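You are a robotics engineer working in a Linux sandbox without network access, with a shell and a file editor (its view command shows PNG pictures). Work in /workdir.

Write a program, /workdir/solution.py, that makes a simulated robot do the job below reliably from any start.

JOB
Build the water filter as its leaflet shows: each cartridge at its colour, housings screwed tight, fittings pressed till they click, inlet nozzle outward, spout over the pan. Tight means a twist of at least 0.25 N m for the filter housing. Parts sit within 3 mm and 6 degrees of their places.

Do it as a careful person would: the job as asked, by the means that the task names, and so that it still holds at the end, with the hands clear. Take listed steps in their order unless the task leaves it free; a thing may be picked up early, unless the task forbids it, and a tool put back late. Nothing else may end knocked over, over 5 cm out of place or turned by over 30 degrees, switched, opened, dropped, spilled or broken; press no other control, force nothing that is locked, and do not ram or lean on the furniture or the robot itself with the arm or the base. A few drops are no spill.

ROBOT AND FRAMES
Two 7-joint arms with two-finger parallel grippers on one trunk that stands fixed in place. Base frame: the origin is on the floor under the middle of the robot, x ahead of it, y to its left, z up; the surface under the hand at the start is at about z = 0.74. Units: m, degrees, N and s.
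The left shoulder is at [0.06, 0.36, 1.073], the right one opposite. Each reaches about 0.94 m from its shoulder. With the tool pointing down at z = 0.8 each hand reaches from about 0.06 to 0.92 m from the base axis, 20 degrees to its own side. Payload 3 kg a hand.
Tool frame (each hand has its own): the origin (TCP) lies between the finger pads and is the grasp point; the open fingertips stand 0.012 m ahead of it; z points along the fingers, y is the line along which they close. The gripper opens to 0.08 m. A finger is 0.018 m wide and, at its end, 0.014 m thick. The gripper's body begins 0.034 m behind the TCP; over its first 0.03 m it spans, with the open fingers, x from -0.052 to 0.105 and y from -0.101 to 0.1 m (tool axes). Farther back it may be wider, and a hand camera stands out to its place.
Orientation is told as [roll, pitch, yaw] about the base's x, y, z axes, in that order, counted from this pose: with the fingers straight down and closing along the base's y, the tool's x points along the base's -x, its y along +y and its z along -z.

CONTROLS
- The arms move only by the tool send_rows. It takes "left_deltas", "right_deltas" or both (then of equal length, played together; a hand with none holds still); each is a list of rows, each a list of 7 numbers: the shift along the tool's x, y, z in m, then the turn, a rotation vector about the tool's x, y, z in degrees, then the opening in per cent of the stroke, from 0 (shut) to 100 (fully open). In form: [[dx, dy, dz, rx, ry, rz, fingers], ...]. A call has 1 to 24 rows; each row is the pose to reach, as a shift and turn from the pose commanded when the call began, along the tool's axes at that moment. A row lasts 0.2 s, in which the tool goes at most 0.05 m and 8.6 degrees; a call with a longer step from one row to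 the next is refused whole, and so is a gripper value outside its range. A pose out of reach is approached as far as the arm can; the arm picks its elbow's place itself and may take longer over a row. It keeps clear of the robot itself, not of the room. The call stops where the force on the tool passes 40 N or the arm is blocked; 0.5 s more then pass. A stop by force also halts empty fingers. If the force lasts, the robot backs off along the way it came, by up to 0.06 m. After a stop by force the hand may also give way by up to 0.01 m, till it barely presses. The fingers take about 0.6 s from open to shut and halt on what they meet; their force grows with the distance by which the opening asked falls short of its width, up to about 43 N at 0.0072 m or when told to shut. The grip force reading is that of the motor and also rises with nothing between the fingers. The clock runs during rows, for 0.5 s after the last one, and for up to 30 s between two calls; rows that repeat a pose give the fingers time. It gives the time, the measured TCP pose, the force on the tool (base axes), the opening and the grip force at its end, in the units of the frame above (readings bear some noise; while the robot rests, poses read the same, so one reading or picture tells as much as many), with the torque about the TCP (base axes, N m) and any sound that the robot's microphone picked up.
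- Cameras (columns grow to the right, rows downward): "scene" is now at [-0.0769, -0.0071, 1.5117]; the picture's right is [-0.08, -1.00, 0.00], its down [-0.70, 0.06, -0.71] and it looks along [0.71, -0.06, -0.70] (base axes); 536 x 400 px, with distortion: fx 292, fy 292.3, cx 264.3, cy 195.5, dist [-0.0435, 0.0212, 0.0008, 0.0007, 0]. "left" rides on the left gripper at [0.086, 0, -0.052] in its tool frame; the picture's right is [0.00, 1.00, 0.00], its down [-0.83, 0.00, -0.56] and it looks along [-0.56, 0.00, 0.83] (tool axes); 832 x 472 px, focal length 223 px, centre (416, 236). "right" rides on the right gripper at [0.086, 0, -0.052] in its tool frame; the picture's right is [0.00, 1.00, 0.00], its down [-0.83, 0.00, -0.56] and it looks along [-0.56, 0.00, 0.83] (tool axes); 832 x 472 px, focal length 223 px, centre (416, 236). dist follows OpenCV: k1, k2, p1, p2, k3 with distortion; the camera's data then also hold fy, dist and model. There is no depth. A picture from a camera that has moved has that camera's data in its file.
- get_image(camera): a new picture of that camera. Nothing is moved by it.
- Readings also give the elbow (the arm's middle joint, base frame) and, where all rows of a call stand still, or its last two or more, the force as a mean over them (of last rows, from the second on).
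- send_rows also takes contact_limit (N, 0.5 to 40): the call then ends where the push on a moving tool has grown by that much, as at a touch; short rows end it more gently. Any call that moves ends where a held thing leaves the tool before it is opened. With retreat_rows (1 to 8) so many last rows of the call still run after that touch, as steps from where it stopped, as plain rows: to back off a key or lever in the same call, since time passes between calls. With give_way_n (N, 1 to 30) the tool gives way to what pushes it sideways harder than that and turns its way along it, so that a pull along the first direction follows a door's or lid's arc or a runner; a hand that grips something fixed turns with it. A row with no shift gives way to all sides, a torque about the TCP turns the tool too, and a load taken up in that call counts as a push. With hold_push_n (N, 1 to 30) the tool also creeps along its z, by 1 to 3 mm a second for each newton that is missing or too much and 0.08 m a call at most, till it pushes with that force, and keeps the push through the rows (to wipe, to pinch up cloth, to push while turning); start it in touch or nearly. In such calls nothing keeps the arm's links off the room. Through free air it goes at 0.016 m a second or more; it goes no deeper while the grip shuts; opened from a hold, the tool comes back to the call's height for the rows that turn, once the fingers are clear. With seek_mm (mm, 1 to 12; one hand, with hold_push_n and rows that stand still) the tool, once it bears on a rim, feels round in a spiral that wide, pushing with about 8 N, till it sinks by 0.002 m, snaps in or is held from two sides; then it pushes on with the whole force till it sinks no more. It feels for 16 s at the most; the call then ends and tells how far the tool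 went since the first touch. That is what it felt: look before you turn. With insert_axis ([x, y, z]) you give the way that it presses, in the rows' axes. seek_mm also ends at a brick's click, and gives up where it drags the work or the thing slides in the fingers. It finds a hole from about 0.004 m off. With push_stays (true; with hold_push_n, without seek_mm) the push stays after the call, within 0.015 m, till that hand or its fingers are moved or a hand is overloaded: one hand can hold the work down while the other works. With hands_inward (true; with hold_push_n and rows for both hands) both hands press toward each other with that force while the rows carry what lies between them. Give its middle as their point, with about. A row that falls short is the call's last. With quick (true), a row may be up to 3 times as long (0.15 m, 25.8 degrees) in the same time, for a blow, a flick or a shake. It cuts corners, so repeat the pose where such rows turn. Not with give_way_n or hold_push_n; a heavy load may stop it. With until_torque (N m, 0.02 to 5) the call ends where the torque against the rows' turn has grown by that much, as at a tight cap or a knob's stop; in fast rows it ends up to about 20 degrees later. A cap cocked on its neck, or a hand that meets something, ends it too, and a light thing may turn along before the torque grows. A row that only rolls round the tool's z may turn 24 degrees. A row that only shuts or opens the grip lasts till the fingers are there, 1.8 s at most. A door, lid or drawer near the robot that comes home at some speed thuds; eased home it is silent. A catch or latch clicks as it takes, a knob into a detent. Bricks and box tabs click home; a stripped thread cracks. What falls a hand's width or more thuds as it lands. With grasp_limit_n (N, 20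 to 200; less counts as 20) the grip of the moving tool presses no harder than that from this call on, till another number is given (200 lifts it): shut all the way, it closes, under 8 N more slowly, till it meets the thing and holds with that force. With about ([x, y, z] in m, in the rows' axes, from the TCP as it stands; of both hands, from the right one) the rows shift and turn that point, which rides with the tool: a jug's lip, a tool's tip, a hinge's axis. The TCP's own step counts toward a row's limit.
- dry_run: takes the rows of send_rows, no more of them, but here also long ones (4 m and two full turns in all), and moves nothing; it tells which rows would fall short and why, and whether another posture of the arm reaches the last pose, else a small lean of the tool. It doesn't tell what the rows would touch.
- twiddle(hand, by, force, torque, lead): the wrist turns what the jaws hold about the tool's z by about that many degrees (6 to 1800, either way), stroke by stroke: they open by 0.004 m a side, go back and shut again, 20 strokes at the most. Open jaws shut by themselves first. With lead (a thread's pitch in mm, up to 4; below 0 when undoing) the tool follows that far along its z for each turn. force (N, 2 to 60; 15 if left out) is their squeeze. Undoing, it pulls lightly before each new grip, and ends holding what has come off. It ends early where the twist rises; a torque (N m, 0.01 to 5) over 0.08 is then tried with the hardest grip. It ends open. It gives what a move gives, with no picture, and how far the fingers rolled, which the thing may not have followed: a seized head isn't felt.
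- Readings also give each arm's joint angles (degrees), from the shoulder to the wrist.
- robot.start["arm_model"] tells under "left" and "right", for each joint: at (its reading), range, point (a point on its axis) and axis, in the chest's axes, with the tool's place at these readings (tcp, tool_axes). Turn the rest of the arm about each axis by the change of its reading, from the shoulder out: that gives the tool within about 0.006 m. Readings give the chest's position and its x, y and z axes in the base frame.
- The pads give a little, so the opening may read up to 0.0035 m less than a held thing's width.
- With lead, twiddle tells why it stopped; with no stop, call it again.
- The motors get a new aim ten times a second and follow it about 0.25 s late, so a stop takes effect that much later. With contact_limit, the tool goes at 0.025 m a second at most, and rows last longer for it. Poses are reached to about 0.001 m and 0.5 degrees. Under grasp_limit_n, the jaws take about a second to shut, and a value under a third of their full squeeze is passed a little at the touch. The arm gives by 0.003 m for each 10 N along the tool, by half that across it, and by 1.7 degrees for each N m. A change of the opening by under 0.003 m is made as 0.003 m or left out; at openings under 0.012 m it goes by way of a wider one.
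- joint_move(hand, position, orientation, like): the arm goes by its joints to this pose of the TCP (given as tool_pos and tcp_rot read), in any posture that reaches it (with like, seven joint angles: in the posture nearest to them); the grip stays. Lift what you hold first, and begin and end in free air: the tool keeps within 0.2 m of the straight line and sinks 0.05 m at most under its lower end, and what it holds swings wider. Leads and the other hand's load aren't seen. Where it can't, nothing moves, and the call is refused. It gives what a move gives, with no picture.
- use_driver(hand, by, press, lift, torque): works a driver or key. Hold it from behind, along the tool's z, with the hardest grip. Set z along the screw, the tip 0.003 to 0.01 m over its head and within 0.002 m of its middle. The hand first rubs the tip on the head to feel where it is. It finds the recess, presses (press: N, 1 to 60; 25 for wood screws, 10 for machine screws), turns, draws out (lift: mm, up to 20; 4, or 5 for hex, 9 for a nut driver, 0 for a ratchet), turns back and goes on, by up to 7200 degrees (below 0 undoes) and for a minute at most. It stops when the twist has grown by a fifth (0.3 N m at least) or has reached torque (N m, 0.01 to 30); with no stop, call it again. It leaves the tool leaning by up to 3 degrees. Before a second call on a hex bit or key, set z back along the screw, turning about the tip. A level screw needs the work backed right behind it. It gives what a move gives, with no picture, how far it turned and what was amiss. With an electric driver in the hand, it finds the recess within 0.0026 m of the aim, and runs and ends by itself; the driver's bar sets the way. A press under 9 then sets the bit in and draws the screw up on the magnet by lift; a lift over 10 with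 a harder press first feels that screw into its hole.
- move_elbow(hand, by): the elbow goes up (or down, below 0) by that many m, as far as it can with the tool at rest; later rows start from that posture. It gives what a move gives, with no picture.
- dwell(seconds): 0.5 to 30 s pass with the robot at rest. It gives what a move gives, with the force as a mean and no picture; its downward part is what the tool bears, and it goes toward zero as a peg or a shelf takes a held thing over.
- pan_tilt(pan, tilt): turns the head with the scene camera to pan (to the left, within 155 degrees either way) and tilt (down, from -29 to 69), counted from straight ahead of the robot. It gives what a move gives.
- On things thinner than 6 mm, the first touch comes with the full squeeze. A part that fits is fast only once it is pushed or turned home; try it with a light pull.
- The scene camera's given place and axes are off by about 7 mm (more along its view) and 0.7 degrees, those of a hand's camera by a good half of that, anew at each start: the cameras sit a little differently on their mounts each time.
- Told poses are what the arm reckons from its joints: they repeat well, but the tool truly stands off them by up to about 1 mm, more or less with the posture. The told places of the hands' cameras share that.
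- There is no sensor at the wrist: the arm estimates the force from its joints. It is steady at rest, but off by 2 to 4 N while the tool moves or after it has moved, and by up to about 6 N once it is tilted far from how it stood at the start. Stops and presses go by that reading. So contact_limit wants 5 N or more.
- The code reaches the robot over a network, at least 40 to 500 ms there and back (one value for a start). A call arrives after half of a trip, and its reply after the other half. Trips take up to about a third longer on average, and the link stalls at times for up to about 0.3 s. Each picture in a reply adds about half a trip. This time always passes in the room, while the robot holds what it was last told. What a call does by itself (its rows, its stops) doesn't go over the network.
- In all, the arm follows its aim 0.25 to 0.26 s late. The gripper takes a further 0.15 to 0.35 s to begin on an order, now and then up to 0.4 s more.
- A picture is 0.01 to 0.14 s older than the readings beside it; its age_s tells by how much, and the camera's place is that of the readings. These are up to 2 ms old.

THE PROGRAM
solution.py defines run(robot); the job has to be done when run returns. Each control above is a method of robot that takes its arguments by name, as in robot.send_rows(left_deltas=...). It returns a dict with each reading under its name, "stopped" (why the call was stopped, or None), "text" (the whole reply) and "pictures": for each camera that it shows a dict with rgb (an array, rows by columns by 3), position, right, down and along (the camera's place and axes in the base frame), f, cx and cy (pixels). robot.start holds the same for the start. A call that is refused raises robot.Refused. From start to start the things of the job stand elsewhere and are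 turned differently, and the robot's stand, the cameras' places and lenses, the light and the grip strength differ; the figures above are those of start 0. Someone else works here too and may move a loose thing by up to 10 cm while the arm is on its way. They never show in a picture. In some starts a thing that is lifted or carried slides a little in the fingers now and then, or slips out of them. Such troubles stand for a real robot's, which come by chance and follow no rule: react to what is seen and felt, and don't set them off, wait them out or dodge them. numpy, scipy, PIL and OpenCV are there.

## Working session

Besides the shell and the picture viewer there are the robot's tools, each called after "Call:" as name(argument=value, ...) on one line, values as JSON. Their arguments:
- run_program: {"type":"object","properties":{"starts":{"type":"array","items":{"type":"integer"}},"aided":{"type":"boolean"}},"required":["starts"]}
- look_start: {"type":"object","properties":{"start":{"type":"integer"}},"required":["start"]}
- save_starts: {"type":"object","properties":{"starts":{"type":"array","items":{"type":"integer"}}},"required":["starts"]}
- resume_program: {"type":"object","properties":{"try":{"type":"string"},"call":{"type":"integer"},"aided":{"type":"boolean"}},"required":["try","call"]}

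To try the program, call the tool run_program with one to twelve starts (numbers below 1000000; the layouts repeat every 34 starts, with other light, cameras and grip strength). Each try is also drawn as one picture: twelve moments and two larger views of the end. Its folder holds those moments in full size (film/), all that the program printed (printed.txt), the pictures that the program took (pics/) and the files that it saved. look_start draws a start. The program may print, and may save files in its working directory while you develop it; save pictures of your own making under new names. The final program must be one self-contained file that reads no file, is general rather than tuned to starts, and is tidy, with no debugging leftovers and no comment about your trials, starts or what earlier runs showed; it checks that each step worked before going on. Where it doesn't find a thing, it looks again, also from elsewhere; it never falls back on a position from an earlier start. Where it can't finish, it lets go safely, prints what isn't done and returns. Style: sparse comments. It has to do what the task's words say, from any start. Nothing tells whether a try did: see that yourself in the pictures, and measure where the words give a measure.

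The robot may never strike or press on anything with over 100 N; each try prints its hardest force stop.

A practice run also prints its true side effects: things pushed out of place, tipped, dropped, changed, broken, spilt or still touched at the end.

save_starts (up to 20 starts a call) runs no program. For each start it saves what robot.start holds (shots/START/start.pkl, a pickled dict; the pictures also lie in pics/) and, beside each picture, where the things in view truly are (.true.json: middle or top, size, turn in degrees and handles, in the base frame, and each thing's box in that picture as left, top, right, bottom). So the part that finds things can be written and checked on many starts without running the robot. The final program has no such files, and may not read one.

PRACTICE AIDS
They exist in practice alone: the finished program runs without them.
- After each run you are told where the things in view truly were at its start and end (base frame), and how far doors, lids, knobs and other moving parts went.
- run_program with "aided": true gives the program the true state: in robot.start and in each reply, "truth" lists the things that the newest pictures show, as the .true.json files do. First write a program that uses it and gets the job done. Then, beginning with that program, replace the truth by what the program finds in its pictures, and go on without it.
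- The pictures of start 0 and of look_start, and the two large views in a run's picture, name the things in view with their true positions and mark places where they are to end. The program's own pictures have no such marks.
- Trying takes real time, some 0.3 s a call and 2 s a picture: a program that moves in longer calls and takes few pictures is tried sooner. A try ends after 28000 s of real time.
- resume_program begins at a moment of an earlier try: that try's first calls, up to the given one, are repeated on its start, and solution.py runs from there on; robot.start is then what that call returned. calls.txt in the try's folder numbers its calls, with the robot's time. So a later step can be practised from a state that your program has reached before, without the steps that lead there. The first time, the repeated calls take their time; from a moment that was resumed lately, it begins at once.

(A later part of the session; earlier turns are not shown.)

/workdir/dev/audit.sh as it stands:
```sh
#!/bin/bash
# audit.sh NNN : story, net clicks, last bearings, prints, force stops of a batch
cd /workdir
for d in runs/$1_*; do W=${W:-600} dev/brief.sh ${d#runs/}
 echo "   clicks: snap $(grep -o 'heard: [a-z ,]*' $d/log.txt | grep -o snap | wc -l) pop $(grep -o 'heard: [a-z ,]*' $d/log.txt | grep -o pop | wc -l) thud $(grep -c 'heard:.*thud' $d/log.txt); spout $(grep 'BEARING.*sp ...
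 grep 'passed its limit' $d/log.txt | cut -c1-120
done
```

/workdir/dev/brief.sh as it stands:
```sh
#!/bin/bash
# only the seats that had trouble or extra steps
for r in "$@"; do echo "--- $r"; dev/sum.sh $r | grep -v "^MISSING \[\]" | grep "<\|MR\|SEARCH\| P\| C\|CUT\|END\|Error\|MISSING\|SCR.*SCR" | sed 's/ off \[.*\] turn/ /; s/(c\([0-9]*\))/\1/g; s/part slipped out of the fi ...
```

Call:
run_program(starts=[248,250,251,252,253,254,255,256,257,258])

```text
start 248: the program ran to its end; ended at 2156 s after 1014 calls; force stops 0; side effects: none; picture: runs/046_start248/film.png
truly, at the start (base frame, m): sealing ring middle [0.583, 0.285, 0.76], turned -90.0 degrees; sediment cartridge middle [0.704, 0.234, 0.796], turned -72.0 degrees; sealing ring middle [0.583, 0.195, 0.76], turned -90.0 degrees; carbon cartridge middle [0.668, 0.174, 0.796], turned -90.0 degrees; sealing ring middle [0.678, -0.42, 0.76], turned -90.0 degrees; mineral cartridge middle [0.676, 0.34, 0.796], turned -68.0 degrees; inlet sieve middle [0.817, -0.464, 0.753], turned -92.0 degrees; drip pan middle [0.433, -0.211, 0.749], turned 172.0 degrees; drip grid middle [0.618, -0.34, 0.761], turned 118.0 degrees; spout collar middle [0.763, -0.385, 0.762], turned -90.0 degrees; filter housing middle [0.766, 0.345, 0.775], turned 0.0 degrees; filter housing middle [0.822, 0.235, 0.773], turned 0.0 degrees; filter housing middle [0.765, 0.134, 0.809], turned -90.0 degrees; link tube middle [0.837, -0.002, 0.747], turned -133.0 degrees; link tube middle [0.772, 0.054, 0.764], turned -165.0 degrees; inlet elbow middle [0.678, -0.296, 0.769], turned -90.0 degrees
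truly, at the end (base frame, m): sediment cartridge middle [0.668, 0.07, 0.838], turned -95.0 degrees; sealing ring middle [0.668, -0.015, 0.781], turned 134.0 degrees; carbon cartridge middle [0.667, -0.015, 0.838], turned -117.0 degrees; mineral cartridge middle [0.668, -0.1, 0.838], turned -102.0 degrees; drip pan middle [0.589, -0.189, 0.788], turned 90.0 degrees; drip grid middle [0.59, -0.19, 0.795], turned 90.0 degrees; spout collar middle [0.672, -0.189, 0.783], turned -61.0 degrees; filter housing middle [0.668, -0.015, 0.843], turned -164.0 degrees; filter housing middle [0.668, -0.1, 0.843], turned 15.0 degrees; filter housing middle [0.668, 0.07, 0.843], turned 66.0 degrees; link tube middle [0.578, -0.029, 0.798], turned 90.0 degrees; link tube middle [0.578, 0.037, 0.798], turned 90.0 degrees; inlet elbow middle [0.578, 0.104, 0.799], turned -91.0 degrees; flush stopper middle [0.578, -0.079, 0.795], turned -120.0 degrees; tap knob middle [0.578, -0.121, 0.811], turned 13.0 degrees; filter spout middle [0.632, -0.19, 0.86], turned -90.0 degrees

start 250: the program ran to its end; ended at 2341 s after 1168 calls; force stops 0; side effects: none; picture: runs/046_start250/film.png
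truly, at the start (base frame, m): sealing ring middle [0.583, 0.335, 0.76], turned -90.0 degrees; sediment cartridge middle [0.665, 0.277, 0.796], turned -70.0 degrees; sealing ring middle [0.583, 0.245, 0.76], turned -90.0 degrees; carbon cartridge middle [0.668, 0.224, 0.796], turned -90.0 degrees; sealing ring middle [0.678, -0.37, 0.76], turned -90.0 degrees; mineral cartridge middle [0.668, 0.36, 0.796], turned -90.0 degrees; inlet sieve middle [0.788, -0.258, 0.762], turned 24.0 degrees; drip pan middle [0.401, -0.225, 0.749], turned -176.0 degrees; drip grid middle [0.451, -0.382, 0.752], turned -114.0 degrees; spout collar middle [0.763, -0.335, 0.762], turned -90.0 degrees; filter housing middle [0.792, 0.383, 0.775], turned 0.0 degrees; filter housing middle [0.78, 0.272, 0.775], turned 0.0 degrees; filter housing middle [0.774, 0.181, 0.776], turned 48.0 degrees; link tube middle [0.794, 0.079, 0.756], turned 77.0 degrees; link tube middle [0.838, -0.198, 0.747], turned 99.0 degrees; inlet elbow middle [0.637, -0.252, 0.76], turned 114.0 degrees
truly, at the end (base frame, m): sealing ring middle [0.669, 0.121, 0.781], turned -114.0 degrees; sediment cartridge middle [0.669, 0.121, 0.838], turned -69.0 degrees; carbon cartridge middle [0.669, 0.035, 0.838], turned -100.0 degrees; mineral cartridge middle [0.668, -0.05, 0.838], turned -119.0 degrees; drip pan middle [0.589, -0.139, 0.788], turned 90.0 degrees; drip grid middle [0.59, -0.138, 0.795], turned -90.0 degrees; spout collar middle [0.673, -0.138, 0.783], turned 91.0 degrees; filter housing middle [0.669, 0.036, 0.843], turned -59.0 degrees; filter housing middle [0.668, -0.049, 0.843], turned 22.0 degrees; filter housing middle [0.669, 0.121, 0.843], turned -104.0 degrees; link tube middle [0.579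, 0.088, 0.798], turned 90.0 degrees; link tube middle [0.579, 0.022, 0.798], turned 90.0 degrees; inlet elbow middle [0.579, 0.155, 0.799], turned -90.0 degrees; flush stopper middle [0.579, -0.028, 0.795], turned -115.0 degrees; tap knob middle [0.578, -0.07, 0.811], turned -101.0 degrees; filter spout middle [0.633, -0.139, 0.86], turned -90.0 degrees

start 251: the program ran to its end; ended at 1881 s after 1022 calls; force stops 0; side effects: none; picture: runs/046_start251/film.png
truly, at the start (base frame, m): sealing ring middle [0.583, 0.335, 0.76], turned -90.0 degrees; sediment cartridge middle [0.668, 0.292, 0.796], turned -90.0 degrees; sealing ring middle [0.583, 0.245, 0.76], turned -90.0 degrees; carbon cartridge middle [0.654, 0.219, 0.796], turned -7.0 degrees; sealing ring middle [0.678, -0.37, 0.76], turned -90.0 degrees; mineral cartridge middle [0.697, 0.347, 0.796], turned -110.0 degrees; inlet sieve middle [0.763, -0.291, 0.762], turned -22.0 degrees; drip pan middle [0.513, -0.295, 0.755], turned -137.0 degrees; drip grid middle [0.537, -0.389, 0.757], turned -33.0 degrees; spout collar middle [0.763, -0.335, 0.762], turned -90.0 degrees; filter housing middle [0.787, 0.359, 0.775], turned 0.0 degrees; filter housing middle [0.765, 0.272, 0.809], turned -90.0 degrees; filter housing middle [0.802, 0.154, 0.776], turned -42.0 degrees; link tube middle [0.74, 0.111, 0.756], turned 101.0 degrees; link tube middle [0.775, -0.082, 0.756], turned 3.0 degrees; inlet elbow middle [0.666, -0.302, 0.76], turned 156.0 degrees
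truly, at the end (base frame, m): sediment cartridge middle [0.667, 0.12, 0.838], turned -98.0 degrees; carbon cartridge middle [0.667, 0.035, 0.838], turned -45.0 degrees; sealing ring middle [0.668, -0.051, 0.781], turned -62.0 degrees; mineral cartridge middle [0.667, -0.05, 0.838], turned -145.0 degrees; drip pan middle [0.589, -0.14, 0.788], turned -90.0 degrees; drip grid middle [0.59, -0.139, 0.795], turned -90.0 degrees; spout collar middle [0.672, -0.14, 0.783], turned -120.0 degrees; filter housing middle [0.668, 0.035, 0.843], turned -41.0 degrees; filter housing middle [0.668, 0.12, 0.843], turned 60.0 degrees; filter housing middle [0.668, -0.05, 0.843], turned 36.0 degrees; link tube middle [0.578, 0.087, 0.798], turned 90.0 degrees; link tube middle [0.578, 0.021, 0.798], turned 90.0 degrees; inlet elbow middle [0.578, 0.154, 0.799], turned -90.0 degrees; flush stopper middle [0.578, -0.029, 0.795], turned -132.0 degrees; tap knob middle [0.578, -0.071, 0.811], turned -21.0 degrees; filter spout middle [0.632, -0.14, 0.86], turned -90.0 degrees

start 252: the program ran to its end; ended at 2554 s after 1364 calls; force stops 1, the hardest at 40 N; side effects: none; picture: runs/046_start252/film.png
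truly, at the start (base frame, m): sealing ring middle [0.583, 0.285, 0.76], turned -90.0 degrees; sediment cartridge middle [0.701, 0.242, 0.796], turned -62.0 degrees; sealing ring middle [0.583, 0.195, 0.76], turned -90.0 degrees; carbon cartridge middle [0.681, 0.17, 0.796], turned 163.0 degrees; sealing ring middle [0.678, -0.42, 0.76], turned -90.0 degrees; mineral cartridge middle [0.717, 0.306, 0.796], turned -113.0 degrees; inlet sieve middle [0.819, -0.322, 0.753], turned 7.0 degrees; drip pan middle [0.512, -0.331, 0.754], turned 134.0 degrees; drip grid middle [0.477, -0.176, 0.752], turned -73.0 degrees; spout collar middle [0.763, -0.385, 0.762], turned -90.0 degrees; filter housing middle [0.788, 0.308, 0.776], turned 0.0 degrees; filter housing middle [0.79, 0.21, 0.775], turned 0.0 degrees; filter housing middle [0.765, 0.134, 0.809], turned -90.0 degrees; link tube middle [0.804, -0.066, 0.754], turned -155.0 degrees; link tube middle [0.822, -0.002, 0.752], turned -162.0 degrees; inlet elbow middle [0.623, -0.272, 0.76], turned 13.0 degrees
truly, at the end (base frame, m): sealing ring middle [0.669, 0.069, 0.781], turned -120.0 degrees; sediment cartridge middle [0.669, 0.07, 0.838], turned -79.0 degrees; carbon cartridge middle [0.668, -0.016, 0.838], turned 135.0 degrees; mineral cartridge middle [0.667, -0.101, 0.838], turned 178.0 degrees; drip pan middle [0.587, -0.19, 0.788], turned 89.0 degrees; drip grid middle [0.588, -0.189, 0.795], turned -91.0 degrees; spout collar middle [0.672, -0.19, 0.783], turned 95.0 degrees; filter housing middle [0.669, -0.015, 0.843], turned 46.0 degrees; filter housing middle [0.668, -0.1, 0.843], turned -8.0 degrees; filter housing middle [0.67, 0.07, 0.843], turned 64.0 degrees; link tube middle [0.578, -0.028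, 0.798], turned 89.0 degrees; link tube middle [0.579, 0.038, 0.798], turned 89.0 degrees; inlet elbow middle [0.58, 0.105, 0.799], turned -91.0 degrees; flush stopper middle [0.578, -0.078, 0.795], turned -141.0 degrees; tap knob middle [0.577, -0.12, 0.811], turned -22.0 degrees; filter spout middle [0.631, -0.189, 0.86], turned -92.0 degrees

start 253: the program ran to its end; ended at 2002 s after 1080 calls; force stops 0; side effects: none; picture: runs/046_start253/film.png
truly, at the start (base frame, m): sealing ring middle [0.583, 0.485, 0.76], turned -90.0 degrees; sediment cartridge middle [0.668, 0.442, 0.796], turned -90.0 degrees; sealing ring middle [0.583, 0.395, 0.76], turned -90.0 degrees; carbon cartridge middle [0.668, 0.374, 0.796], turned -90.0 degrees; sealing ring middle [0.678, -0.22, 0.76], turned -90.0 degrees; mineral cartridge middle [0.735, 0.542, 0.796], turned 144.0 degrees; inlet sieve middle [0.644, -0.108, 0.762], turned 105.0 degrees; drip pan middle [0.407, 0.037, 0.749], turned 19.0 degrees; drip grid middle [0.594, -0.235, 0.761], turned 15.0 degrees; spout collar middle [0.763, -0.185, 0.762], turned -90.0 degrees; filter housing middle [0.819, 0.501, 0.773], turned 0.0 degrees; filter housing middle [0.782, 0.406, 0.775], turned 0.0 degrees; filter housing middle [0.765, 0.334, 0.809], turned -90.0 degrees; link tube middle [0.829, 0.157, 0.747], turned 84.0 degrees; link tube middle [0.763, 0.031, 0.766], turned 93.0 degrees; inlet elbow middle [0.678, -0.096, 0.769], turned -90.0 degrees
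truly, at the end (base frame, m): sealing ring middle [0.668, 0.27, 0.781], turned -109.0 degrees; sediment cartridge middle [0.669, 0.27, 0.838], turned -118.0 degrees; sealing ring middle [0.668, 0.185, 0.781], turned -117.0 degrees; carbon cartridge middle [0.668, 0.185, 0.838], turned -122.0 degrees; mineral cartridge middle [0.668, 0.1, 0.838], turned 77.0 degrees; drip pan middle [0.59, 0.011, 0.788], turned 90.0 degrees; drip grid middle [0.591, 0.011, 0.795], turned 90.0 degrees; spout collar middle [0.674, 0.011, 0.783], turned 0.0 degrees; filter housing middle [0.669, 0.1, 0.843], turned 51.0 degrees; filter housing middle [0.669, 0.185, 0.843], turned -11.0 degrees; filter housing middle [0.669, 0.27, 0.843], turned 59.0 degrees; link tube middle [0.579, 0.171, 0.798], turned 90.0 degrees; link tube middle [0.579, 0.237, 0.798], turned 90.0 degrees; inlet elbow middle [0.579, 0.304, 0.799], turned -92.0 degrees; flush stopper middle [0.579, 0.121, 0.795], turned -141.0 degrees; tap knob middle [0.579, 0.079, 0.811], turned -39.0 degrees

start 254: the program ran to its end; ended at 2621 s after 1351 calls; force stops 0; side effects: none; picture: runs/046_start254/film.png
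truly, at the start (base frame, m): sealing ring middle [0.583, 0.285, 0.76], turned -90.0 degrees; sediment cartridge middle [0.668, 0.242, 0.796], turned -90.0 degrees; sealing ring middle [0.583, 0.195, 0.76], turned -90.0 degrees; carbon cartridge middle [0.697, 0.164, 0.796], turned 1.0 degrees; sealing ring middle [0.678, -0.42, 0.76], turned -90.0 degrees; mineral cartridge middle [0.652, 0.297, 0.796], turned -87.0 degrees; inlet sieve middle [0.802, -0.372, 0.762], turned 149.0 degrees; drip pan middle [0.457, -0.216, 0.749], turned -109.0 degrees; drip grid middle [0.563, -0.355, 0.761], turned -77.0 degrees; spout collar middle [0.763, -0.385, 0.762], turned -90.0 degrees; filter housing middle [0.746, 0.334, 0.776], turned 7.0 degrees; filter housing middle [0.765, 0.222, 0.809], turned -90.0 degrees; filter housing middle [0.765, 0.134, 0.809], turned -90.0 degrees; link tube middle [0.805, 0.016, 0.753], turned 29.0 degrees; link tube middle [0.836, 0.08, 0.747], turned -83.0 degrees; inlet elbow middle [0.669, -0.34, 0.76], turned -133.0 degrees
truly, at the end (base frame, m): sealing ring middle [0.669, -0.015, 0.781], turned -116.0 degrees; sediment cartridge middle [0.67, 0.069, 0.838], turned -102.0 degrees; sealing ring middle [0.668, -0.1, 0.781], turned -122.0 degrees; carbon cartridge middle [0.669, -0.016, 0.838], turned -10.0 degrees; sealing ring middle [0.67, 0.069, 0.781], turned -58.0 degrees; mineral cartridge middle [0.668, -0.101, 0.838], turned -135.0 degrees; drip pan middle [0.589, -0.19, 0.788], turned -91.0 degrees; drip grid middle [0.589, -0.189, 0.795], turned -90.0 degrees; spout collar middle [0.672, -0.19, 0.783], turned 90.0 degrees; filter housing middle [0.669, -0.1, 0.843], turned 13.0 degrees; filter housing middle [0.67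, 0.07, 0.843], turned 74.0 degrees; filter housing middle [0.669, -0.015, 0.843], turned 50.0 degrees; link tube middle [0.58, 0.037, 0.798], turned 89.0 degrees; link tube middle [0.579, -0.029, 0.798], turned 90.0 degrees; inlet elbow middle [0.58, 0.104, 0.799], turned -90.0 degrees; flush stopper middle [0.579, -0.079, 0.795], turned -133.0 degrees

start 255: the program ran to its end; ended at 2060 s after 1206 calls; force stops 1, the hardest at 40 N; side effects: none; picture: runs/046_start255/film.png
truly, at the start (base frame, m): sealing ring middle [0.583, 0.485, 0.76], turned -90.0 degrees; sediment cartridge middle [0.7, 0.425, 0.796], turned 115.0 degrees; sealing ring middle [0.583, 0.395, 0.76], turned -90.0 degrees; carbon cartridge middle [0.668, 0.374, 0.796], turned -90.0 degrees; sealing ring middle [0.678, -0.22, 0.76], turned -90.0 degrees; mineral cartridge middle [0.736, 0.544, 0.796], turned 172.0 degrees; inlet sieve middle [0.697, -0.153, 0.762], turned -29.0 degrees; drip pan middle [0.417, -0.087, 0.749], turned -113.0 degrees; drip grid middle [0.531, -0.241, 0.757], turned -45.0 degrees; spout collar middle [0.763, -0.185, 0.762], turned -90.0 degrees; filter housing middle [0.846, 0.518, 0.768], turned 0.0 degrees; filter housing middle [0.765, 0.422, 0.809], turned -90.0 degrees; filter housing middle [0.851, 0.332, 0.767], turned 0.0 degrees; link tube middle [0.841, 0.219, 0.747], turned -106.0 degrees; link tube middle [0.767, 0.132, 0.756], turned 178.0 degrees; inlet elbow middle [0.632, -0.084, 0.76], turned -8.0 degrees
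truly, at the end (base frame, m): sealing ring middle [0.667, 0.271, 0.781], turned -115.0 degrees; sediment cartridge middle [0.668, 0.27, 0.838], turned 115.0 degrees; sealing ring middle [0.668, 0.186, 0.781], turned -89.0 degrees; carbon cartridge middle [0.668, 0.185, 0.838], turned -95.0 degrees; sealing ring middle [0.667, 0.1, 0.781], turned -28.0 degrees; mineral cartridge middle [0.668, 0.1, 0.838], turned 125.0 degrees; drip pan middle [0.589, 0.011, 0.788], turned -90.0 degrees; drip grid middle [0.589, 0.011, 0.795], turned -90.0 degrees; spout collar middle [0.673, 0.011, 0.783], turned -73.0 degrees; filter housing middle [0.668, 0.101, 0.843], turned -71.0 degrees; filter housing middle [0.668, 0.271, 0.843], turned 64.0 degrees; filter housing middle [0.668, 0.186, 0.843], turned 113.0 degrees; link tube middle [0.578, 0.171, 0.798], turned 90.0 degrees; link tube middle [0.578, 0.237, 0.798], turned 90.0 degrees; inlet elbow middle [0.577, 0.304, 0.799], turned -89.0 degrees; flush stopper middle [0.578, 0.121, 0.795], turned -165.0 degrees

start 256: the program ran to its end; ended at 2136 s after 1226 calls; force stops 0; side effects: none; picture: runs/046_start256/film.png
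truly, at the start (base frame, m): sealing ring middle [0.583, 0.435, 0.76], turned -90.0 degrees; sediment cartridge middle [0.709, 0.381, 0.796], turned -118.0 degrees; sealing ring middle [0.583, 0.345, 0.76], turned -90.0 degrees; carbon cartridge middle [0.668, 0.324, 0.796], turned -90.0 degrees; sealing ring middle [0.678, -0.27, 0.76], turned -90.0 degrees; mineral cartridge middle [0.733, 0.483, 0.796], turned 49.0 degrees; inlet sieve middle [0.736, -0.295, 0.762], turned -66.0 degrees; drip pan middle [0.593, -0.15, 0.758], turned -90.0 degrees; drip grid middle [0.542, -0.272, 0.761], turned 58.0 degrees; spout collar middle [0.763, -0.235, 0.762], turned -90.0 degrees; filter housing middle [0.813, 0.473, 0.775], turned 43.0 degrees; filter housing middle [0.782, 0.372, 0.776], turned -35.0 degrees; filter housing middle [0.765, 0.284, 0.809], turned -90.0 degrees; link tube middle [0.833, 0.278, 0.747], turned -93.0 degrees; link tube middle [0.82, 0.141, 0.753], turned 108.0 degrees; inlet elbow middle [0.672, -0.208, 0.76], turned 132.0 degrees
truly, at the end (base frame, m): sediment cartridge middle [0.669, 0.22, 0.838], turned -140.0 degrees; sealing ring middle [0.669, 0.22, 0.781], turned -92.0 degrees; carbon cartridge middle [0.669, 0.135, 0.838], turned -101.0 degrees; mineral cartridge middle [0.669, 0.05, 0.838], turned 0.0 degrees; drip pan middle [0.59, -0.039, 0.788], turned -90.0 degrees; drip grid middle [0.591, -0.038, 0.795], turned 90.0 degrees; spout collar middle [0.674, -0.039, 0.783], turned -53.0 degrees; filter housing middle [0.669, 0.05, 0.843], turned 58.0 degrees; filter housing middle [0.669, 0.135, 0.843], turned -4.0 degrees; filter housing middle [0.669, 0.22, 0.843], turned 71.0 degrees; link tube middle [0.579, 0.121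, 0.798], turned 90.0 degrees; link tube middle [0.579, 0.187, 0.798], turned 90.0 degrees; inlet elbow middle [0.579, 0.254, 0.799], turned -88.0 degrees; flush stopper middle [0.579, 0.071, 0.795], turned -138.0 degrees; tap knob middle [0.579, 0.029, 0.811], turned 116.0 degrees; filter spout middle [0.633, -0.041, 0.86], turned -89.0 degrees

start 257: the program ran to its end; ended at 1908 s after 1047 calls; force stops 0; side effects: none; picture: runs/046_start257/film.png
truly, at the start (base frame, m): sealing ring middle [0.633, 0.335, 0.76], turned -90.0 degrees; sediment cartridge middle [0.718, 0.292, 0.796], turned -90.0 degrees; sealing ring middle [0.633, 0.245, 0.76], turned -90.0 degrees; carbon cartridge middle [0.718, 0.224, 0.796], turned -90.0 degrees; sealing ring middle [0.728, -0.37, 0.76], turned -90.0 degrees; mineral cartridge middle [0.762, 0.351, 0.796], turned -70.0 degrees; inlet sieve middle [0.809, -0.407, 0.762], turned -84.0 degrees; drip pan middle [0.523, -0.135, 0.749], turned 179.0 degrees; drip grid middle [0.618, -0.368, 0.761], turned -33.0 degrees; spout collar middle [0.813, -0.335, 0.762], turned -90.0 degrees; filter housing middle [0.847, 0.37, 0.776], turned -17.0 degrees; filter housing middle [0.862, 0.282, 0.775], turned 30.0 degrees; filter housing middle [0.88, 0.176, 0.772], turned -21.0 degrees; link tube middle [0.821, 0.105, 0.766], turned -90.0 degrees; link tube middle [0.848, 0.038, 0.756], turned -100.0 degrees; inlet elbow middle [0.869, -0.256, 0.754], turned -10.0 degrees
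truly, at the end (base frame, m): sediment cartridge middle [0.72, 0.12, 0.838], turned -115.0 degrees; carbon cartridge middle [0.719, 0.035, 0.838], turned -108.0 degrees; mineral cartridge middle [0.719, -0.05, 0.838], turned -106.0 degrees; drip pan middle [0.64, -0.138, 0.788], turned 90.0 degrees; drip grid middle [0.641, -0.139, 0.795], turned -90.0 degrees; spout collar middle [0.723, -0.139, 0.783], turned -151.0 degrees; filter housing middle [0.72, 0.036, 0.843], turned -2.0 degrees; filter housing middle [0.72, 0.121, 0.843], turned -129.0 degrees; filter housing middle [0.719, -0.049, 0.843], turned 116.0 degrees; link tube middle [0.63, 0.088, 0.798], turned -90.0 degrees; link tube middle [0.63, 0.022, 0.798], turned 90.0 degrees; inlet elbow middle [0.63, 0.155, 0.799], turned -90.0 degrees; flush stopper middle [0.629, -0.028, 0.795], turned -129.0 degrees; tap knob middle [0.629, -0.07, 0.811], turned -51.0 degrees; filter spout middle [0.683, -0.14, 0.86], turned -89.0 degrees

start 258: the program ran to its end; ended at 2261 s after 1214 calls; force stops 0; side effects: none; picture: runs/046_start258/film.png
truly, at the start (base frame, m): sealing ring middle [0.583, 0.285, 0.76], turned -90.0 degrees; sediment cartridge middle [0.668, 0.242, 0.796], turned -90.0 degrees; sealing ring middle [0.583, 0.195, 0.76], turned -90.0 degrees; carbon cartridge middle [0.668, 0.174, 0.796], turned -90.0 degrees; sealing ring middle [0.678, -0.42, 0.76], turned -90.0 degrees; mineral cartridge middle [0.668, 0.31, 0.796], turned -90.0 degrees; inlet sieve middle [0.656, -0.363, 0.762], turned 141.0 degrees; drip pan middle [0.509, -0.337, 0.754], turned 114.0 degrees; drip grid middle [0.576, -0.455, 0.761], turned -144.0 degrees; spout collar middle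 [0.763, -0.385, 0.762], turned -90.0 degrees; filter housing middle [0.797, 0.304, 0.775], turned 0.0 degrees; filter housing middle [0.751, 0.216, 0.776], turned 108.0 degrees; filter housing middle [0.845, 0.088, 0.768], turned 0.0 degrees; link tube middle [0.743, 0.063, 0.756], turned 127.0 degrees; link tube middle [0.82, 0.0, 0.752], turned 23.0 degrees; inlet elbow middle [0.779, -0.444, 0.76], turned -163.0 degrees
truly, at the end (base frame, m): sealing ring middle [0.668, 0.07, 0.781], turned -110.0 degrees; sediment cartridge middle [0.668, 0.07, 0.838], turned -108.0 degrees; sealing ring middle [0.668, -0.015, 0.781], turned -87.0 degrees; carbon cartridge middle [0.668, -0.015, 0.838], turned -95.0 degrees; sealing ring middle [0.667, -0.099, 0.781], turned -90.0 degrees; mineral cartridge middle [0.667, -0.099, 0.838], turned -123.0 degrees; drip pan middle [0.589, -0.189, 0.788], turned 90.0 degrees; drip grid middle [0.59, -0.188, 0.795], turned -90.0 degrees; spout collar middle [0.673, -0.19, 0.783], turned 74.0 degrees; filter housing middle [0.668, -0.015, 0.843], turned -10.0 degrees; filter housing middle [0.668, 0.07, 0.843], turned -121.0 degrees; filter housing middle [0.668, -0.1, 0.843], turned 151.0 degrees; link tube middle [0.578, -0.029, 0.798], turned 90.0 degrees; link tube middle [0.578, 0.037, 0.798], turned 90.0 degrees; inlet elbow middle [0.578, 0.104, 0.799], turned -89.0 degrees; flush stopper middle [0.578, -0.079, 0.795], turned 8.0 degrees
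```

```bash
cd /workdir; cp /tmp/solution_clean_044.py solution.py
W=400 dev/audit.sh 046 2>&1 | head -120; grep -n -i "force\b.*passe\|stopped.*force\|40 N" runs/046_start252/log.txt runs/046_start255/log.txt | cut -c1-300
```

```text
--- 046_start248
 d:housi816 SCR SCR d:housi881 <hous holds against a pull> SCR => housing  1.1 [c913
END [c1014 t2155.6 r2224 u338]
   clicks: snap 7 pop 0 thud 0; spout 0.4 (45.3 -134.9 860.4); rolls 894 990 990 -2 908 861  
--- 046_start250
 f:link40 d:link73 <stopped row 2> => tube  0.0 [c108
 MR s:housi241 f:stopp275 d:stopp308 <flush stopper isn't where it was> SEARCH d:stopp355 => stopper  0.0 [c387
 d:ring705 P => ring  0.3 [c755
 d:ring755 P => ring  0.2 [c807
 d:housi998 <hous lies otherwise than it seemed> d:housi1021 SCR => housing  0.4 [c1073
END [c1168 t2340.9 r2384 u415]
   clicks: snap 7 pop 0 thud 0; spout -0.3 (45.1 -134.9 860.4); rolls 909 882 891  
--- 046_start251
END [c1022 t1881.4 r2278 u390]
   clicks: snap 7 pop 0 thud 0; spout 0.0 (45.2 -134.9 860.4); rolls 909 909 916  
--- 046_start252
 f:link40 <link tube lies otherwise than it seemed> f:link61 d:link94 P => tube  0.0 [c138
 f:link138 <link tube isn't where it was> SEARCH f:link202 s:link235 d:link269 => tube  0.0 [c300
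 f:valve414 <stopped row 1> f:valve450 d:valve483 => valve  0.0 [c515
 d:ring688 P C C C P MR <sealing ring can't be got at> MR <sealing ring can't be got at> MR <sealing ring can't be got at> MR <sealing ring can't be got at> P => ring  0.6 [c941
END [c1364 t2553.9 r3449 u1057]
   clicks: snap 8 pop 1 thud 0; spout -1.0 (45.1 -135.2 860.2); rolls 894 912 938  
    c411 653.8 r send_ {'contact_limit': 20} p=(-55.1 -30.2 805.3) F=[2.0, -1.0, -0.0] gap=14.8 ! ['stopped in row 13 (r
--- 046_start253
 f:stopp227 <slip> SEARCH d:stopp277 => stopper  0.0 [c311
 f:valve311 <slip> SEARCH f:valve360 d:valve391 => valve  0.0 [c422
 d:ring636 <slip> SEARCH d:ring686 => ring  0.3 [c729
END [c1080 t2001.7 r2178 u342]
   clicks: snap 7 pop 0 thud 2; spout -0.7 (45.2 -135.1 860.4); rolls 908 891 894  
--- 046_start254
 f:link40 <fingers have missed the link tube> f:link73 <fingers have missed the link tube> f:link110 <fingers have missed the link tube> f:link145 d:link179 => tube  0.0 [c213
 MR s:housi213 s:link246 <link tube lies otherwise than it seemed> f:link273 s:link307 d:link342 => tube  0.0 [c374
 d:housi1107 <slip> SEARCH d:housi1146 SCR SCR => housing  0.9 [c1215
 d:spout1215 <slip> SEARCH s:spout1263 d:spout1304 =>  2.5 [c1348
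END [c1351 t2620.9 r2616 u450]
   clicks: snap 7 pop 0 thud 0; spout 2.5 (45.0 -135.2 860.5); rolls 901 919 952 8  
--- 046_start255
 MR f:spout246 f:stopp279 d:stopp313 P => stopper  0.0 [c368
 f:valve368 <tap valve lies otherwise than it seemed> f:valve391 d:valve420 <slip> SEARCH d:valve466 => valve  0.0 [c500
 f:colla574 <slip> SEARCH d:colla619 => collar  2.9 [c655
 d:housi1076 <stopped row 7> d:housi1105 SCR => housing  0.7 [c1157
END [c1206 t2059.7 r2260 u387]
   clicks: snap 7 pop 0 thud 0; spout 0.7 (45.1 -135.1 860.4); rolls 901 896 894  
    c1052 1703.3 l send_ {'contact_limit': 5} p=(31.9 40.1 851.4) F=[-4.0, -2.0, -3.0] gap=50.6 ! ['stopped in row 16 (l
--- 046_start256
 MR s:housi110 s:link143 d:link177 => tube  0.0 [c203
 d:sieve203 <slip> SEARCH s:sieve258 MR <inlet sieve can't be got at> s:sieve309 d:sieve336 => sieve  1.3 [c368
 MR f:spout368 f:stopp404 d:stopp435 => stopper  0.0 [c467
 f:valve467 d:valve498 <tap valve isn't where it was> SEARCH d:valve548 => valve  0.0 [c584
END [c1226 t2136.1 r2468 u496]
   clicks: snap 7 pop 0 thud 1; spout 0.5 (45.1 -135.4 860.3); rolls 925 911 902  
--- 046_start257
END [c1047 t1907.5 r2098 u330]
   clicks: snap 7 pop 0 thud 0; spout 1.2 (45.3 -134.8 860.6); rolls 889 908 906  
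--- 046_start258
 f:link40 <link tube lies otherwise than it seemed> f:link59 d:link92 <slip> SEARCH d:link137 => tube  0.0 [c168
 MR f:spout304 f:stopp339 d:stopp371 => stopper  0.0 [c407
 s:colla511 <spout collar holds against a pull> f:colla529 d:colla561 => collar  0.5 [c595
 d:housi971 <hous has met something above its s> f:housi1010 d:housi1039 SCR => housing  0.7 [c1088
END [c1214 t2261.1 r2736 u571]
   clicks: snap 7 pop 0 thud 0; spout 0.1 (45.1 -135.4 860.4); rolls 894 904 911  
runs/046_start252/log.txt:521:    c411 653.8 r send_ {'contact_limit': 20} p=(-55.1 -30.2 805.3) F=[2.0, -1.0, -0.0] gap=14.8 ! ['stopped in row 13 (right hand): the force on the tool passed its limit at 40 N (the readings are from after the stop)']
runs/046_start252/log.txt:568: TROUBLE the arm was stopped on its way: stopped in row 12 (left hand): the force on the tool changed by as much as was asked; the commanded pose now lies on the row's line, as far along as the tool got
runs/046_start255/log.txt:1361:    c1052 1703.3 l send_ {'contact_limit': 5} p=(31.9 40.1 851.4) F=[-4.0, -2.0, -3.0] gap=50.6 ! ['stopped in row 16 (left hand): the force on the tool passed its limit at 40 N (the readings are from after the stop)']
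runs/046_start255/log.txt:1421: TROUBLE the arm was stopped on its way: stopped in row 7 (left hand): the force on the tool changed by as much as was asked; the commanded pose now lies on the row's line, as far along as the tool got
```

```bash
cd /workdir; sed -n 505,572p runs/046_start252/log.txt | cut -c1-210; echo ......; sed -n 1345,1375p runs/046_start255/log.txt | cut -c1-210
```

```text
 INSERT flush stopper [c399 t630.6 r857 u150]
    c400 633.0 r send_  p=(-157.6 -2.8 859.9) F=[-2.0, -2.0, -0.0] gap=14.8 
    c401 635.3 r joint  p=(-206.6 52.1 835.0) F=[-3.0, -1.0, -1.0] gap=14.8 dq=0 
    c402 637.5 r joint  p=(-120.4 69.7 864.1) F=[2.0, 2.0, -3.0] gap=14.8 dq=0 
    c403 639.7 r joint  p=(-55.5 -30.3 859.7) F=[2.0, 0.0, -2.0] gap=14.8 dq=1 
    c404 640.8 r send_  p=(-55.1 -30.3 823.6) F=[1.0, -0.0, -1.0] gap=14.8 
  carried to (-50.0 -24.0 794.7) tilt 0 lean 45 [c404 t640.8 r866 u151]
    c405 641.6 r send_ {'contact_limit': 6} p=(-55.2 -30.3 821.3) F=[2.0, -1.0, -1.0] gap=14.8 
    c406 642.7 r dwell  p=(-55.3 -30.3 821.3) F=[2.0, -1.0, -1.0] gap=14.8 
  INHAND v67 (0.9 -0.0 12.6) d [-0.  -0.   0.1] r [-0. -0.  0.] #0 q 0.71 e 0.61 f 0.59 s 1.0 lead 1.00
   register [-0.4 -0.1] 1.2 n 677 e 0.70
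    c408 644.0 r send_  p=(-54.9 -30.3 818.9) F=[2.0, -0.0, -1.0] gap=14.8 
    c409 646.7 r send_ {'contact_limit': 6} p=(-54.9 -30.1 812.2) F=[1.0, -0.0, -0.0] gap=14.8 ! ['stopped in row 10 (right hand): touch']
   lower 6 N -> 8.0 clicks 1 xy [0.5 0.3]
    c410 650.7 r send_ {'contact_limit': 12} p=(-54.8 -29.8 806.7) F=[2.0, -0.0, -1.0] gap=14.8 ! ['stopped in row 17 (right hand): touch']
   lower 12 N -> 2.5 clicks 1 xy [0.6 0.6]
    c411 653.8 r send_ {'contact_limit': 20} p=(-55.1 -30.2 805.3) F=[2.0, -1.0, -0.0] gap=14.8 ! ['stopped in row 13 (right hand): the force on the tool passed its limit at 40 N (the readings are from after th
   lower 20 N -> 1.1 clicks 1 xy [0.3 0.2]
    c412 657.7 r send_ {'contact_limit': 27} p=(-54.6 -29.7 805.1) F=[2.0, -0.0, -1.0] gap=14.8 ! ['heard: snap', 'stopped in row 16 (right hand): touch']
   lower 27 N -> 0.9 clicks 2 xy [0.8 0.7]
    c413 659.0 r send_  p=(-54.7 -29.8 805.1) F=[2.0, -0.0, -2.0] gap=41.0 
    c414 660.2 r send_  p=(-54.7 -29.8 849.5) F=[2.0, -1.0, -3.0] gap=41.0 
== flush stopper (-50.0 -24.0 794.7) [c414 t660.2 r882 u151]
DONE flush stopper off [0. 0. 0.] turn 0.0 [c414 t660.2 r882 u151]
== tap valve (-50.0 -66.0 797.5) [c414 t660.2 r882 u151]
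  plan direct tap valve (194.0 118.0 750.2) tilt 110  none 1.7s
  plan stand tap valve (194.0 118.0 750.2) tilt 110  none 1.8s
  plan fetch tap valve (194.0 118.0 750.2) tilt 110  9.5 l w18+6 lean 17 11.1s
 TAKE fetch tap valve 17.5 l w18+6 lean 17 tcp (-9.8 0.8 -2.3) [c414 t660.2 r896 u155]
    c415 665.4 r send_  p=(-54.3 -30.4 929.1) F=[2.0, 2.0, -3.0] gap=41.0 
    c416 667.8 r joint  p=(-130.6 -97.0 1145.3) F=[2.0, 2.0, -2.0] gap=41.0 dq=2 
    c417 670.1 r joint  p=(-328.1 -304.9 1151.1) F=[0.0, 0.0, 2.0] gap=41.0 dq=0 
    c418 671.5 l send_  p=(-328.3 415.0 1150.0) F=[-1.0, 3.0, -0.0] gap=23.8 
    c419 673.7 l joint  p=(-122.4 368.8 1217.2) F=[-1.0, 3.0, 1.0] gap=23.8 dq=1 
    c420 675.8 l joint  p=(85.2 259.4 1140.4) F=[-1.0, 3.0, -0.0] gap=23.8 dq=4 
    c421 677.9 l joint  p=(185.7 107.8 940.2) F=[0.0, 3.0, 0.0] gap=23.8 dq=2 
    c422 679.0 l dwell  p=(185.9 108.0 940.4) F=[1.0, 4.0, 0.0] gap=23.8 
   audit v68 mine 0.69/0.90/1.3 filt 0.70/0.12/1.2 filt 0.67/0.67/0.7 filt 0.61/0.56/0.8 carb 0.71/0.50/0.2 sedi 0.69/0.86/0.7
    c424 681.7 l send_  p=(186.2 107.9 798.9) F=[-0.0, 3.0, 1.0] gap=23.8 
    c425 682.8 l dwell  p=(186.0 108.1 798.4) F=[-1.0, 3.0, 1.0] gap=23.8 
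  LOCATE v[68, 69] tap valve (194.0 118.0 750.2) -> (192.8 118.4 750.2) tilt 109 turn 0.8 q 0.64 e 0.54 f 0.94 s 2.0 lead 0.29
   audit v69 tap  0.53/0.93/1.0
    c427 684.2 l send_  p=(184.0 108.5 798.9) F=[0.0, 2.0, 0.0] gap=23.8 
    c428 687.5 l send_ {'contact_limit': 9} p=(192.4 113.9 769.2) F=[-0.0, 4.0, 1.0] gap=23.8 ! ['stopped in row 12 (left hand): touch']
    c429 688.5 l send_ {'contact_limit': 9} p=(192.0 113.9 772.4) F=[-0.0, 3.0, -0.0] gap=23.8 
    c430 690.7 l send_  p=(190.9 113.4 929.3) F=[-0.0, 2.0, -1.0] gap=23.8 
 STUDY tap valve [c430 t690.7 r913 u156]
    c431 692.8 l joint  p=(170.4 101.4 877.5) F=[-1.0, 2.0, 1.0] gap=23.8 dq=0 
    c432 694.4 l joint  p=(148.0 89.4 829.0) F=[-0.0, 2.0, -1.0] gap=23.8 dq=0 
    c433 695.5 l dwell  p=(148.1 89.5 829.1) F=[-1.0, 2.0, -1.0] gap=23.8 
    c435 697.3 l send_  p=(147.7 89.5 859.4) F=[-1.0, 2.0, 0.0] gap=23.8 
    c436 699.1 l joint  p=(134.0 73.2 860.1) F=[0.0, 2.0, 0.0] gap=23.8 dq=2 
    c437 701.0 l joint  p=(118.2 57.1 860.2) F=[-0.0, 2.0, -1.0] gap=23.8 dq=2 
    c438 701.8 l send_  p=(118.5 56.5 841.1) F=[0.0, 3.0, -1.0] gap=23.8 
    c439 702.9 l dwell  p=(118.6 56.9 840.7) F=[-0.0, 3.0, -1.0] gap=23.8 
    c441 705.7 l joint  p=(101.9 44.0 840.3) F=[0.0, 2.0, 0.0] gap=23.8 dq=0 
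    c442 708.0 l joint  p=(85.2 31.4 840.5) F=[0.0, 3.0, -0.0] gap=23.8 dq=0 
    c443 709.1 l dwell  p=(85.3 31.5 840.5) F=[0.0, 3.0, -0.0] gap=23.8 
    c445 711.0 l send_  p=(85.3 31.9 900.2) F=[-1.0, 2.0, 1.0] gap=23.8 
    c446 712.3 l joint  p=(191.4 271.0 899.8) F=[-0.0, 3.0, -1.0] gap=23.8 dq=2 
    c447 713.4 l send_  p=(190.8 270.1 871.3) F=[-1.0, 1.0, 1.0] gap=23.8 
    c448 714.5 l dwell  p=(191.0 270.0 871.6) F=[-0.0, 1.0, 1.0] gap=23.8 
  LOCATE v[70, 71, 72, 73] tap valve (192.8 118.4 750.2) -> (193.6 118.1 750.2) tilt 109 turn 0.2 q 0.65 e 0.55 f 0.91 s 4.6 lead 0.25
 TROUBLE the arm was stopped on its way: stopped in row 12 (left hand): the force on the tool changed by as much as was asked; the commanded pose now lies on the row's line, as far along as the tool got
 RECOVER tap valve [c449 t714.5 r934 u159]
    c450 716.6 l send_  p=(191.0 269.7 929.7) F=[-0.0, 2.0, 0.0] gap=23.8 
== tap valve (-50.0 -66.0 797.5) [c450 t716.6 r934 u159]
  plan direct tap valve (193.6 118.1 750.2) tilt 109  none 1.5s
......
 INSERT filter housing [c1039 t1679.3 r1958 u355]
    c1040 1683.2 l send_  p=(219.0 183.9 980.0) F=[-1.0, -0.0, -2.0] gap=50.7 
    c1041 1685.4 l joint  p=(153.4 142.0 966.3) F=[-2.0, -1.0, -0.0] gap=50.7 dq=1 
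    c1042 1687.5 l joint  p=(98.9 100.1 975.5) F=[-2.0, 0.0, -3.0] gap=50.7 dq=2 
    c1043 1689.7 l joint  p=(31.9 39.2 980.5) F=[-3.0, -1.0, -3.0] gap=50.7 dq=1 
    c1044 1690.7 l send_  p=(31.6 39.4 955.6) F=[-6.0, -1.0, -2.0] gap=50.7 
  carried to (40.0 40.0 851.5) tilt 0 lean 67 [c1044 t1690.7 r1967 u356]
    c1045 1691.4 l send_ {'contact_limit': 6} p=(31.9 39.8 952.9) F=[-5.0, -1.0, -2.0] gap=50.7 
    c1046 1692.5 l dwell  p=(32.0 39.8 953.0) F=[-5.0, -1.0, -2.0] gap=50.7 
  INHAND v169 (5.7 0.0 6.6) d [0.9 0.  2.5] r [ 0.1 -0.4  0.1] #4 q 0.76 e 0.66 f 0.92 s 3.4 lead 1.00
   register [0.8 0.4] 0.8 n 138 e 0.59
    c1048 1697.0 l send_ {'contact_limit': 6} p=(29.0 39.2 876.9) F=[-2.0, -2.0, -2.0] gap=50.7 
    c1049 1698.1 l dwell  p=(29.2 39.2 877.3) F=[-2.0, -2.0, -1.0] gap=50.7 
  INHAND v170 (6.6 0.1 9.1) d [-0.3 -0.  -0.9] r [ 0. -1.  0.] #1 q 0.85 e 0.75 f 0.98 s 3.5 lead 1.00
   register [ 0.5 -0.2] 0.2 n 116 e 0.45
    c1051 1699.7 l send_  p=(30.0 40.0 874.0) F=[-3.0, -2.0, -1.0] gap=50.7 
    c1052 1703.3 l send_ {'contact_limit': 5} p=(31.9 40.1 851.4) F=[-4.0, -2.0, -3.0] gap=50.6 ! ['stopped in row 16 (left hand): the force on the tool passed its limit at 40 N (the readings are from after the
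   lower 5 N -> 10.4 clicks 4 xy [1.8 0.6]
    c1053 1704.3 l send_  p=(31.8 40.1 851.8) F=[-5.0, -2.0, -2.0] gap=76.7 
    c1054 1705.2 l send_  p=(31.8 40.0 867.1) F=[-4.0, -1.0, -1.0] gap=76.7 
    c1055 1707.9 l send_ {'contact_limit': 9} p=(31.8 40.1 896.5) F=[-4.0, -0.0, -1.0] gap=76.7 
    c1056 1709.0 l dwell  p=(31.5 40.1 897.2) F=[-5.0, 0.0, -1.0] gap=76.7 
    c1058 1712.2 l send_ {'contact_limit': 9} p=(31.5 39.8 917.2) F=[-4.0, 2.0, -0.0] gap=76.7 
    c1059 1713.4 l send_  p=(31.4 39.7 960.4) F=[-4.0, -1.0, -2.0] gap=76.7 
    c1060 1715.2 l joint  p=(57.9 48.8 975.1) F=[-4.0, -1.0, -1.0] gap=76.7 dq=0 
    c1061 1717.1 l joint  p=(45.2 29.0 962.8) F=[-2.0, 0.0, -2.0] gap=76.7 dq=1 
    c1062 1719.2 l joint  p=(13.9 -53.2 959.8) F=[-2.0, -1.0, -2.0] gap=76.7 dq=2 
    c1063 1719.9 l send_  p=(14.4 -52.9 952.6) F=[-2.0, -0.0, -1.0] gap=76.7 
    c1064 1721.0 l dwell  p=(14.4 -52.9 952.7) F=[-2.0, -0.0, -1.0] gap=76.7 
   register [-0.7  0.1] -0.1 n 1382 e 0.55
  LOCATE v[171, 172] filter housing (41.8 40.6 854.4) -> (40.6 38.6 852.9) tilt 2 turn 1.6 q 0.58 e 0.48 f 0.92 s 3.6 lead 1.00
```

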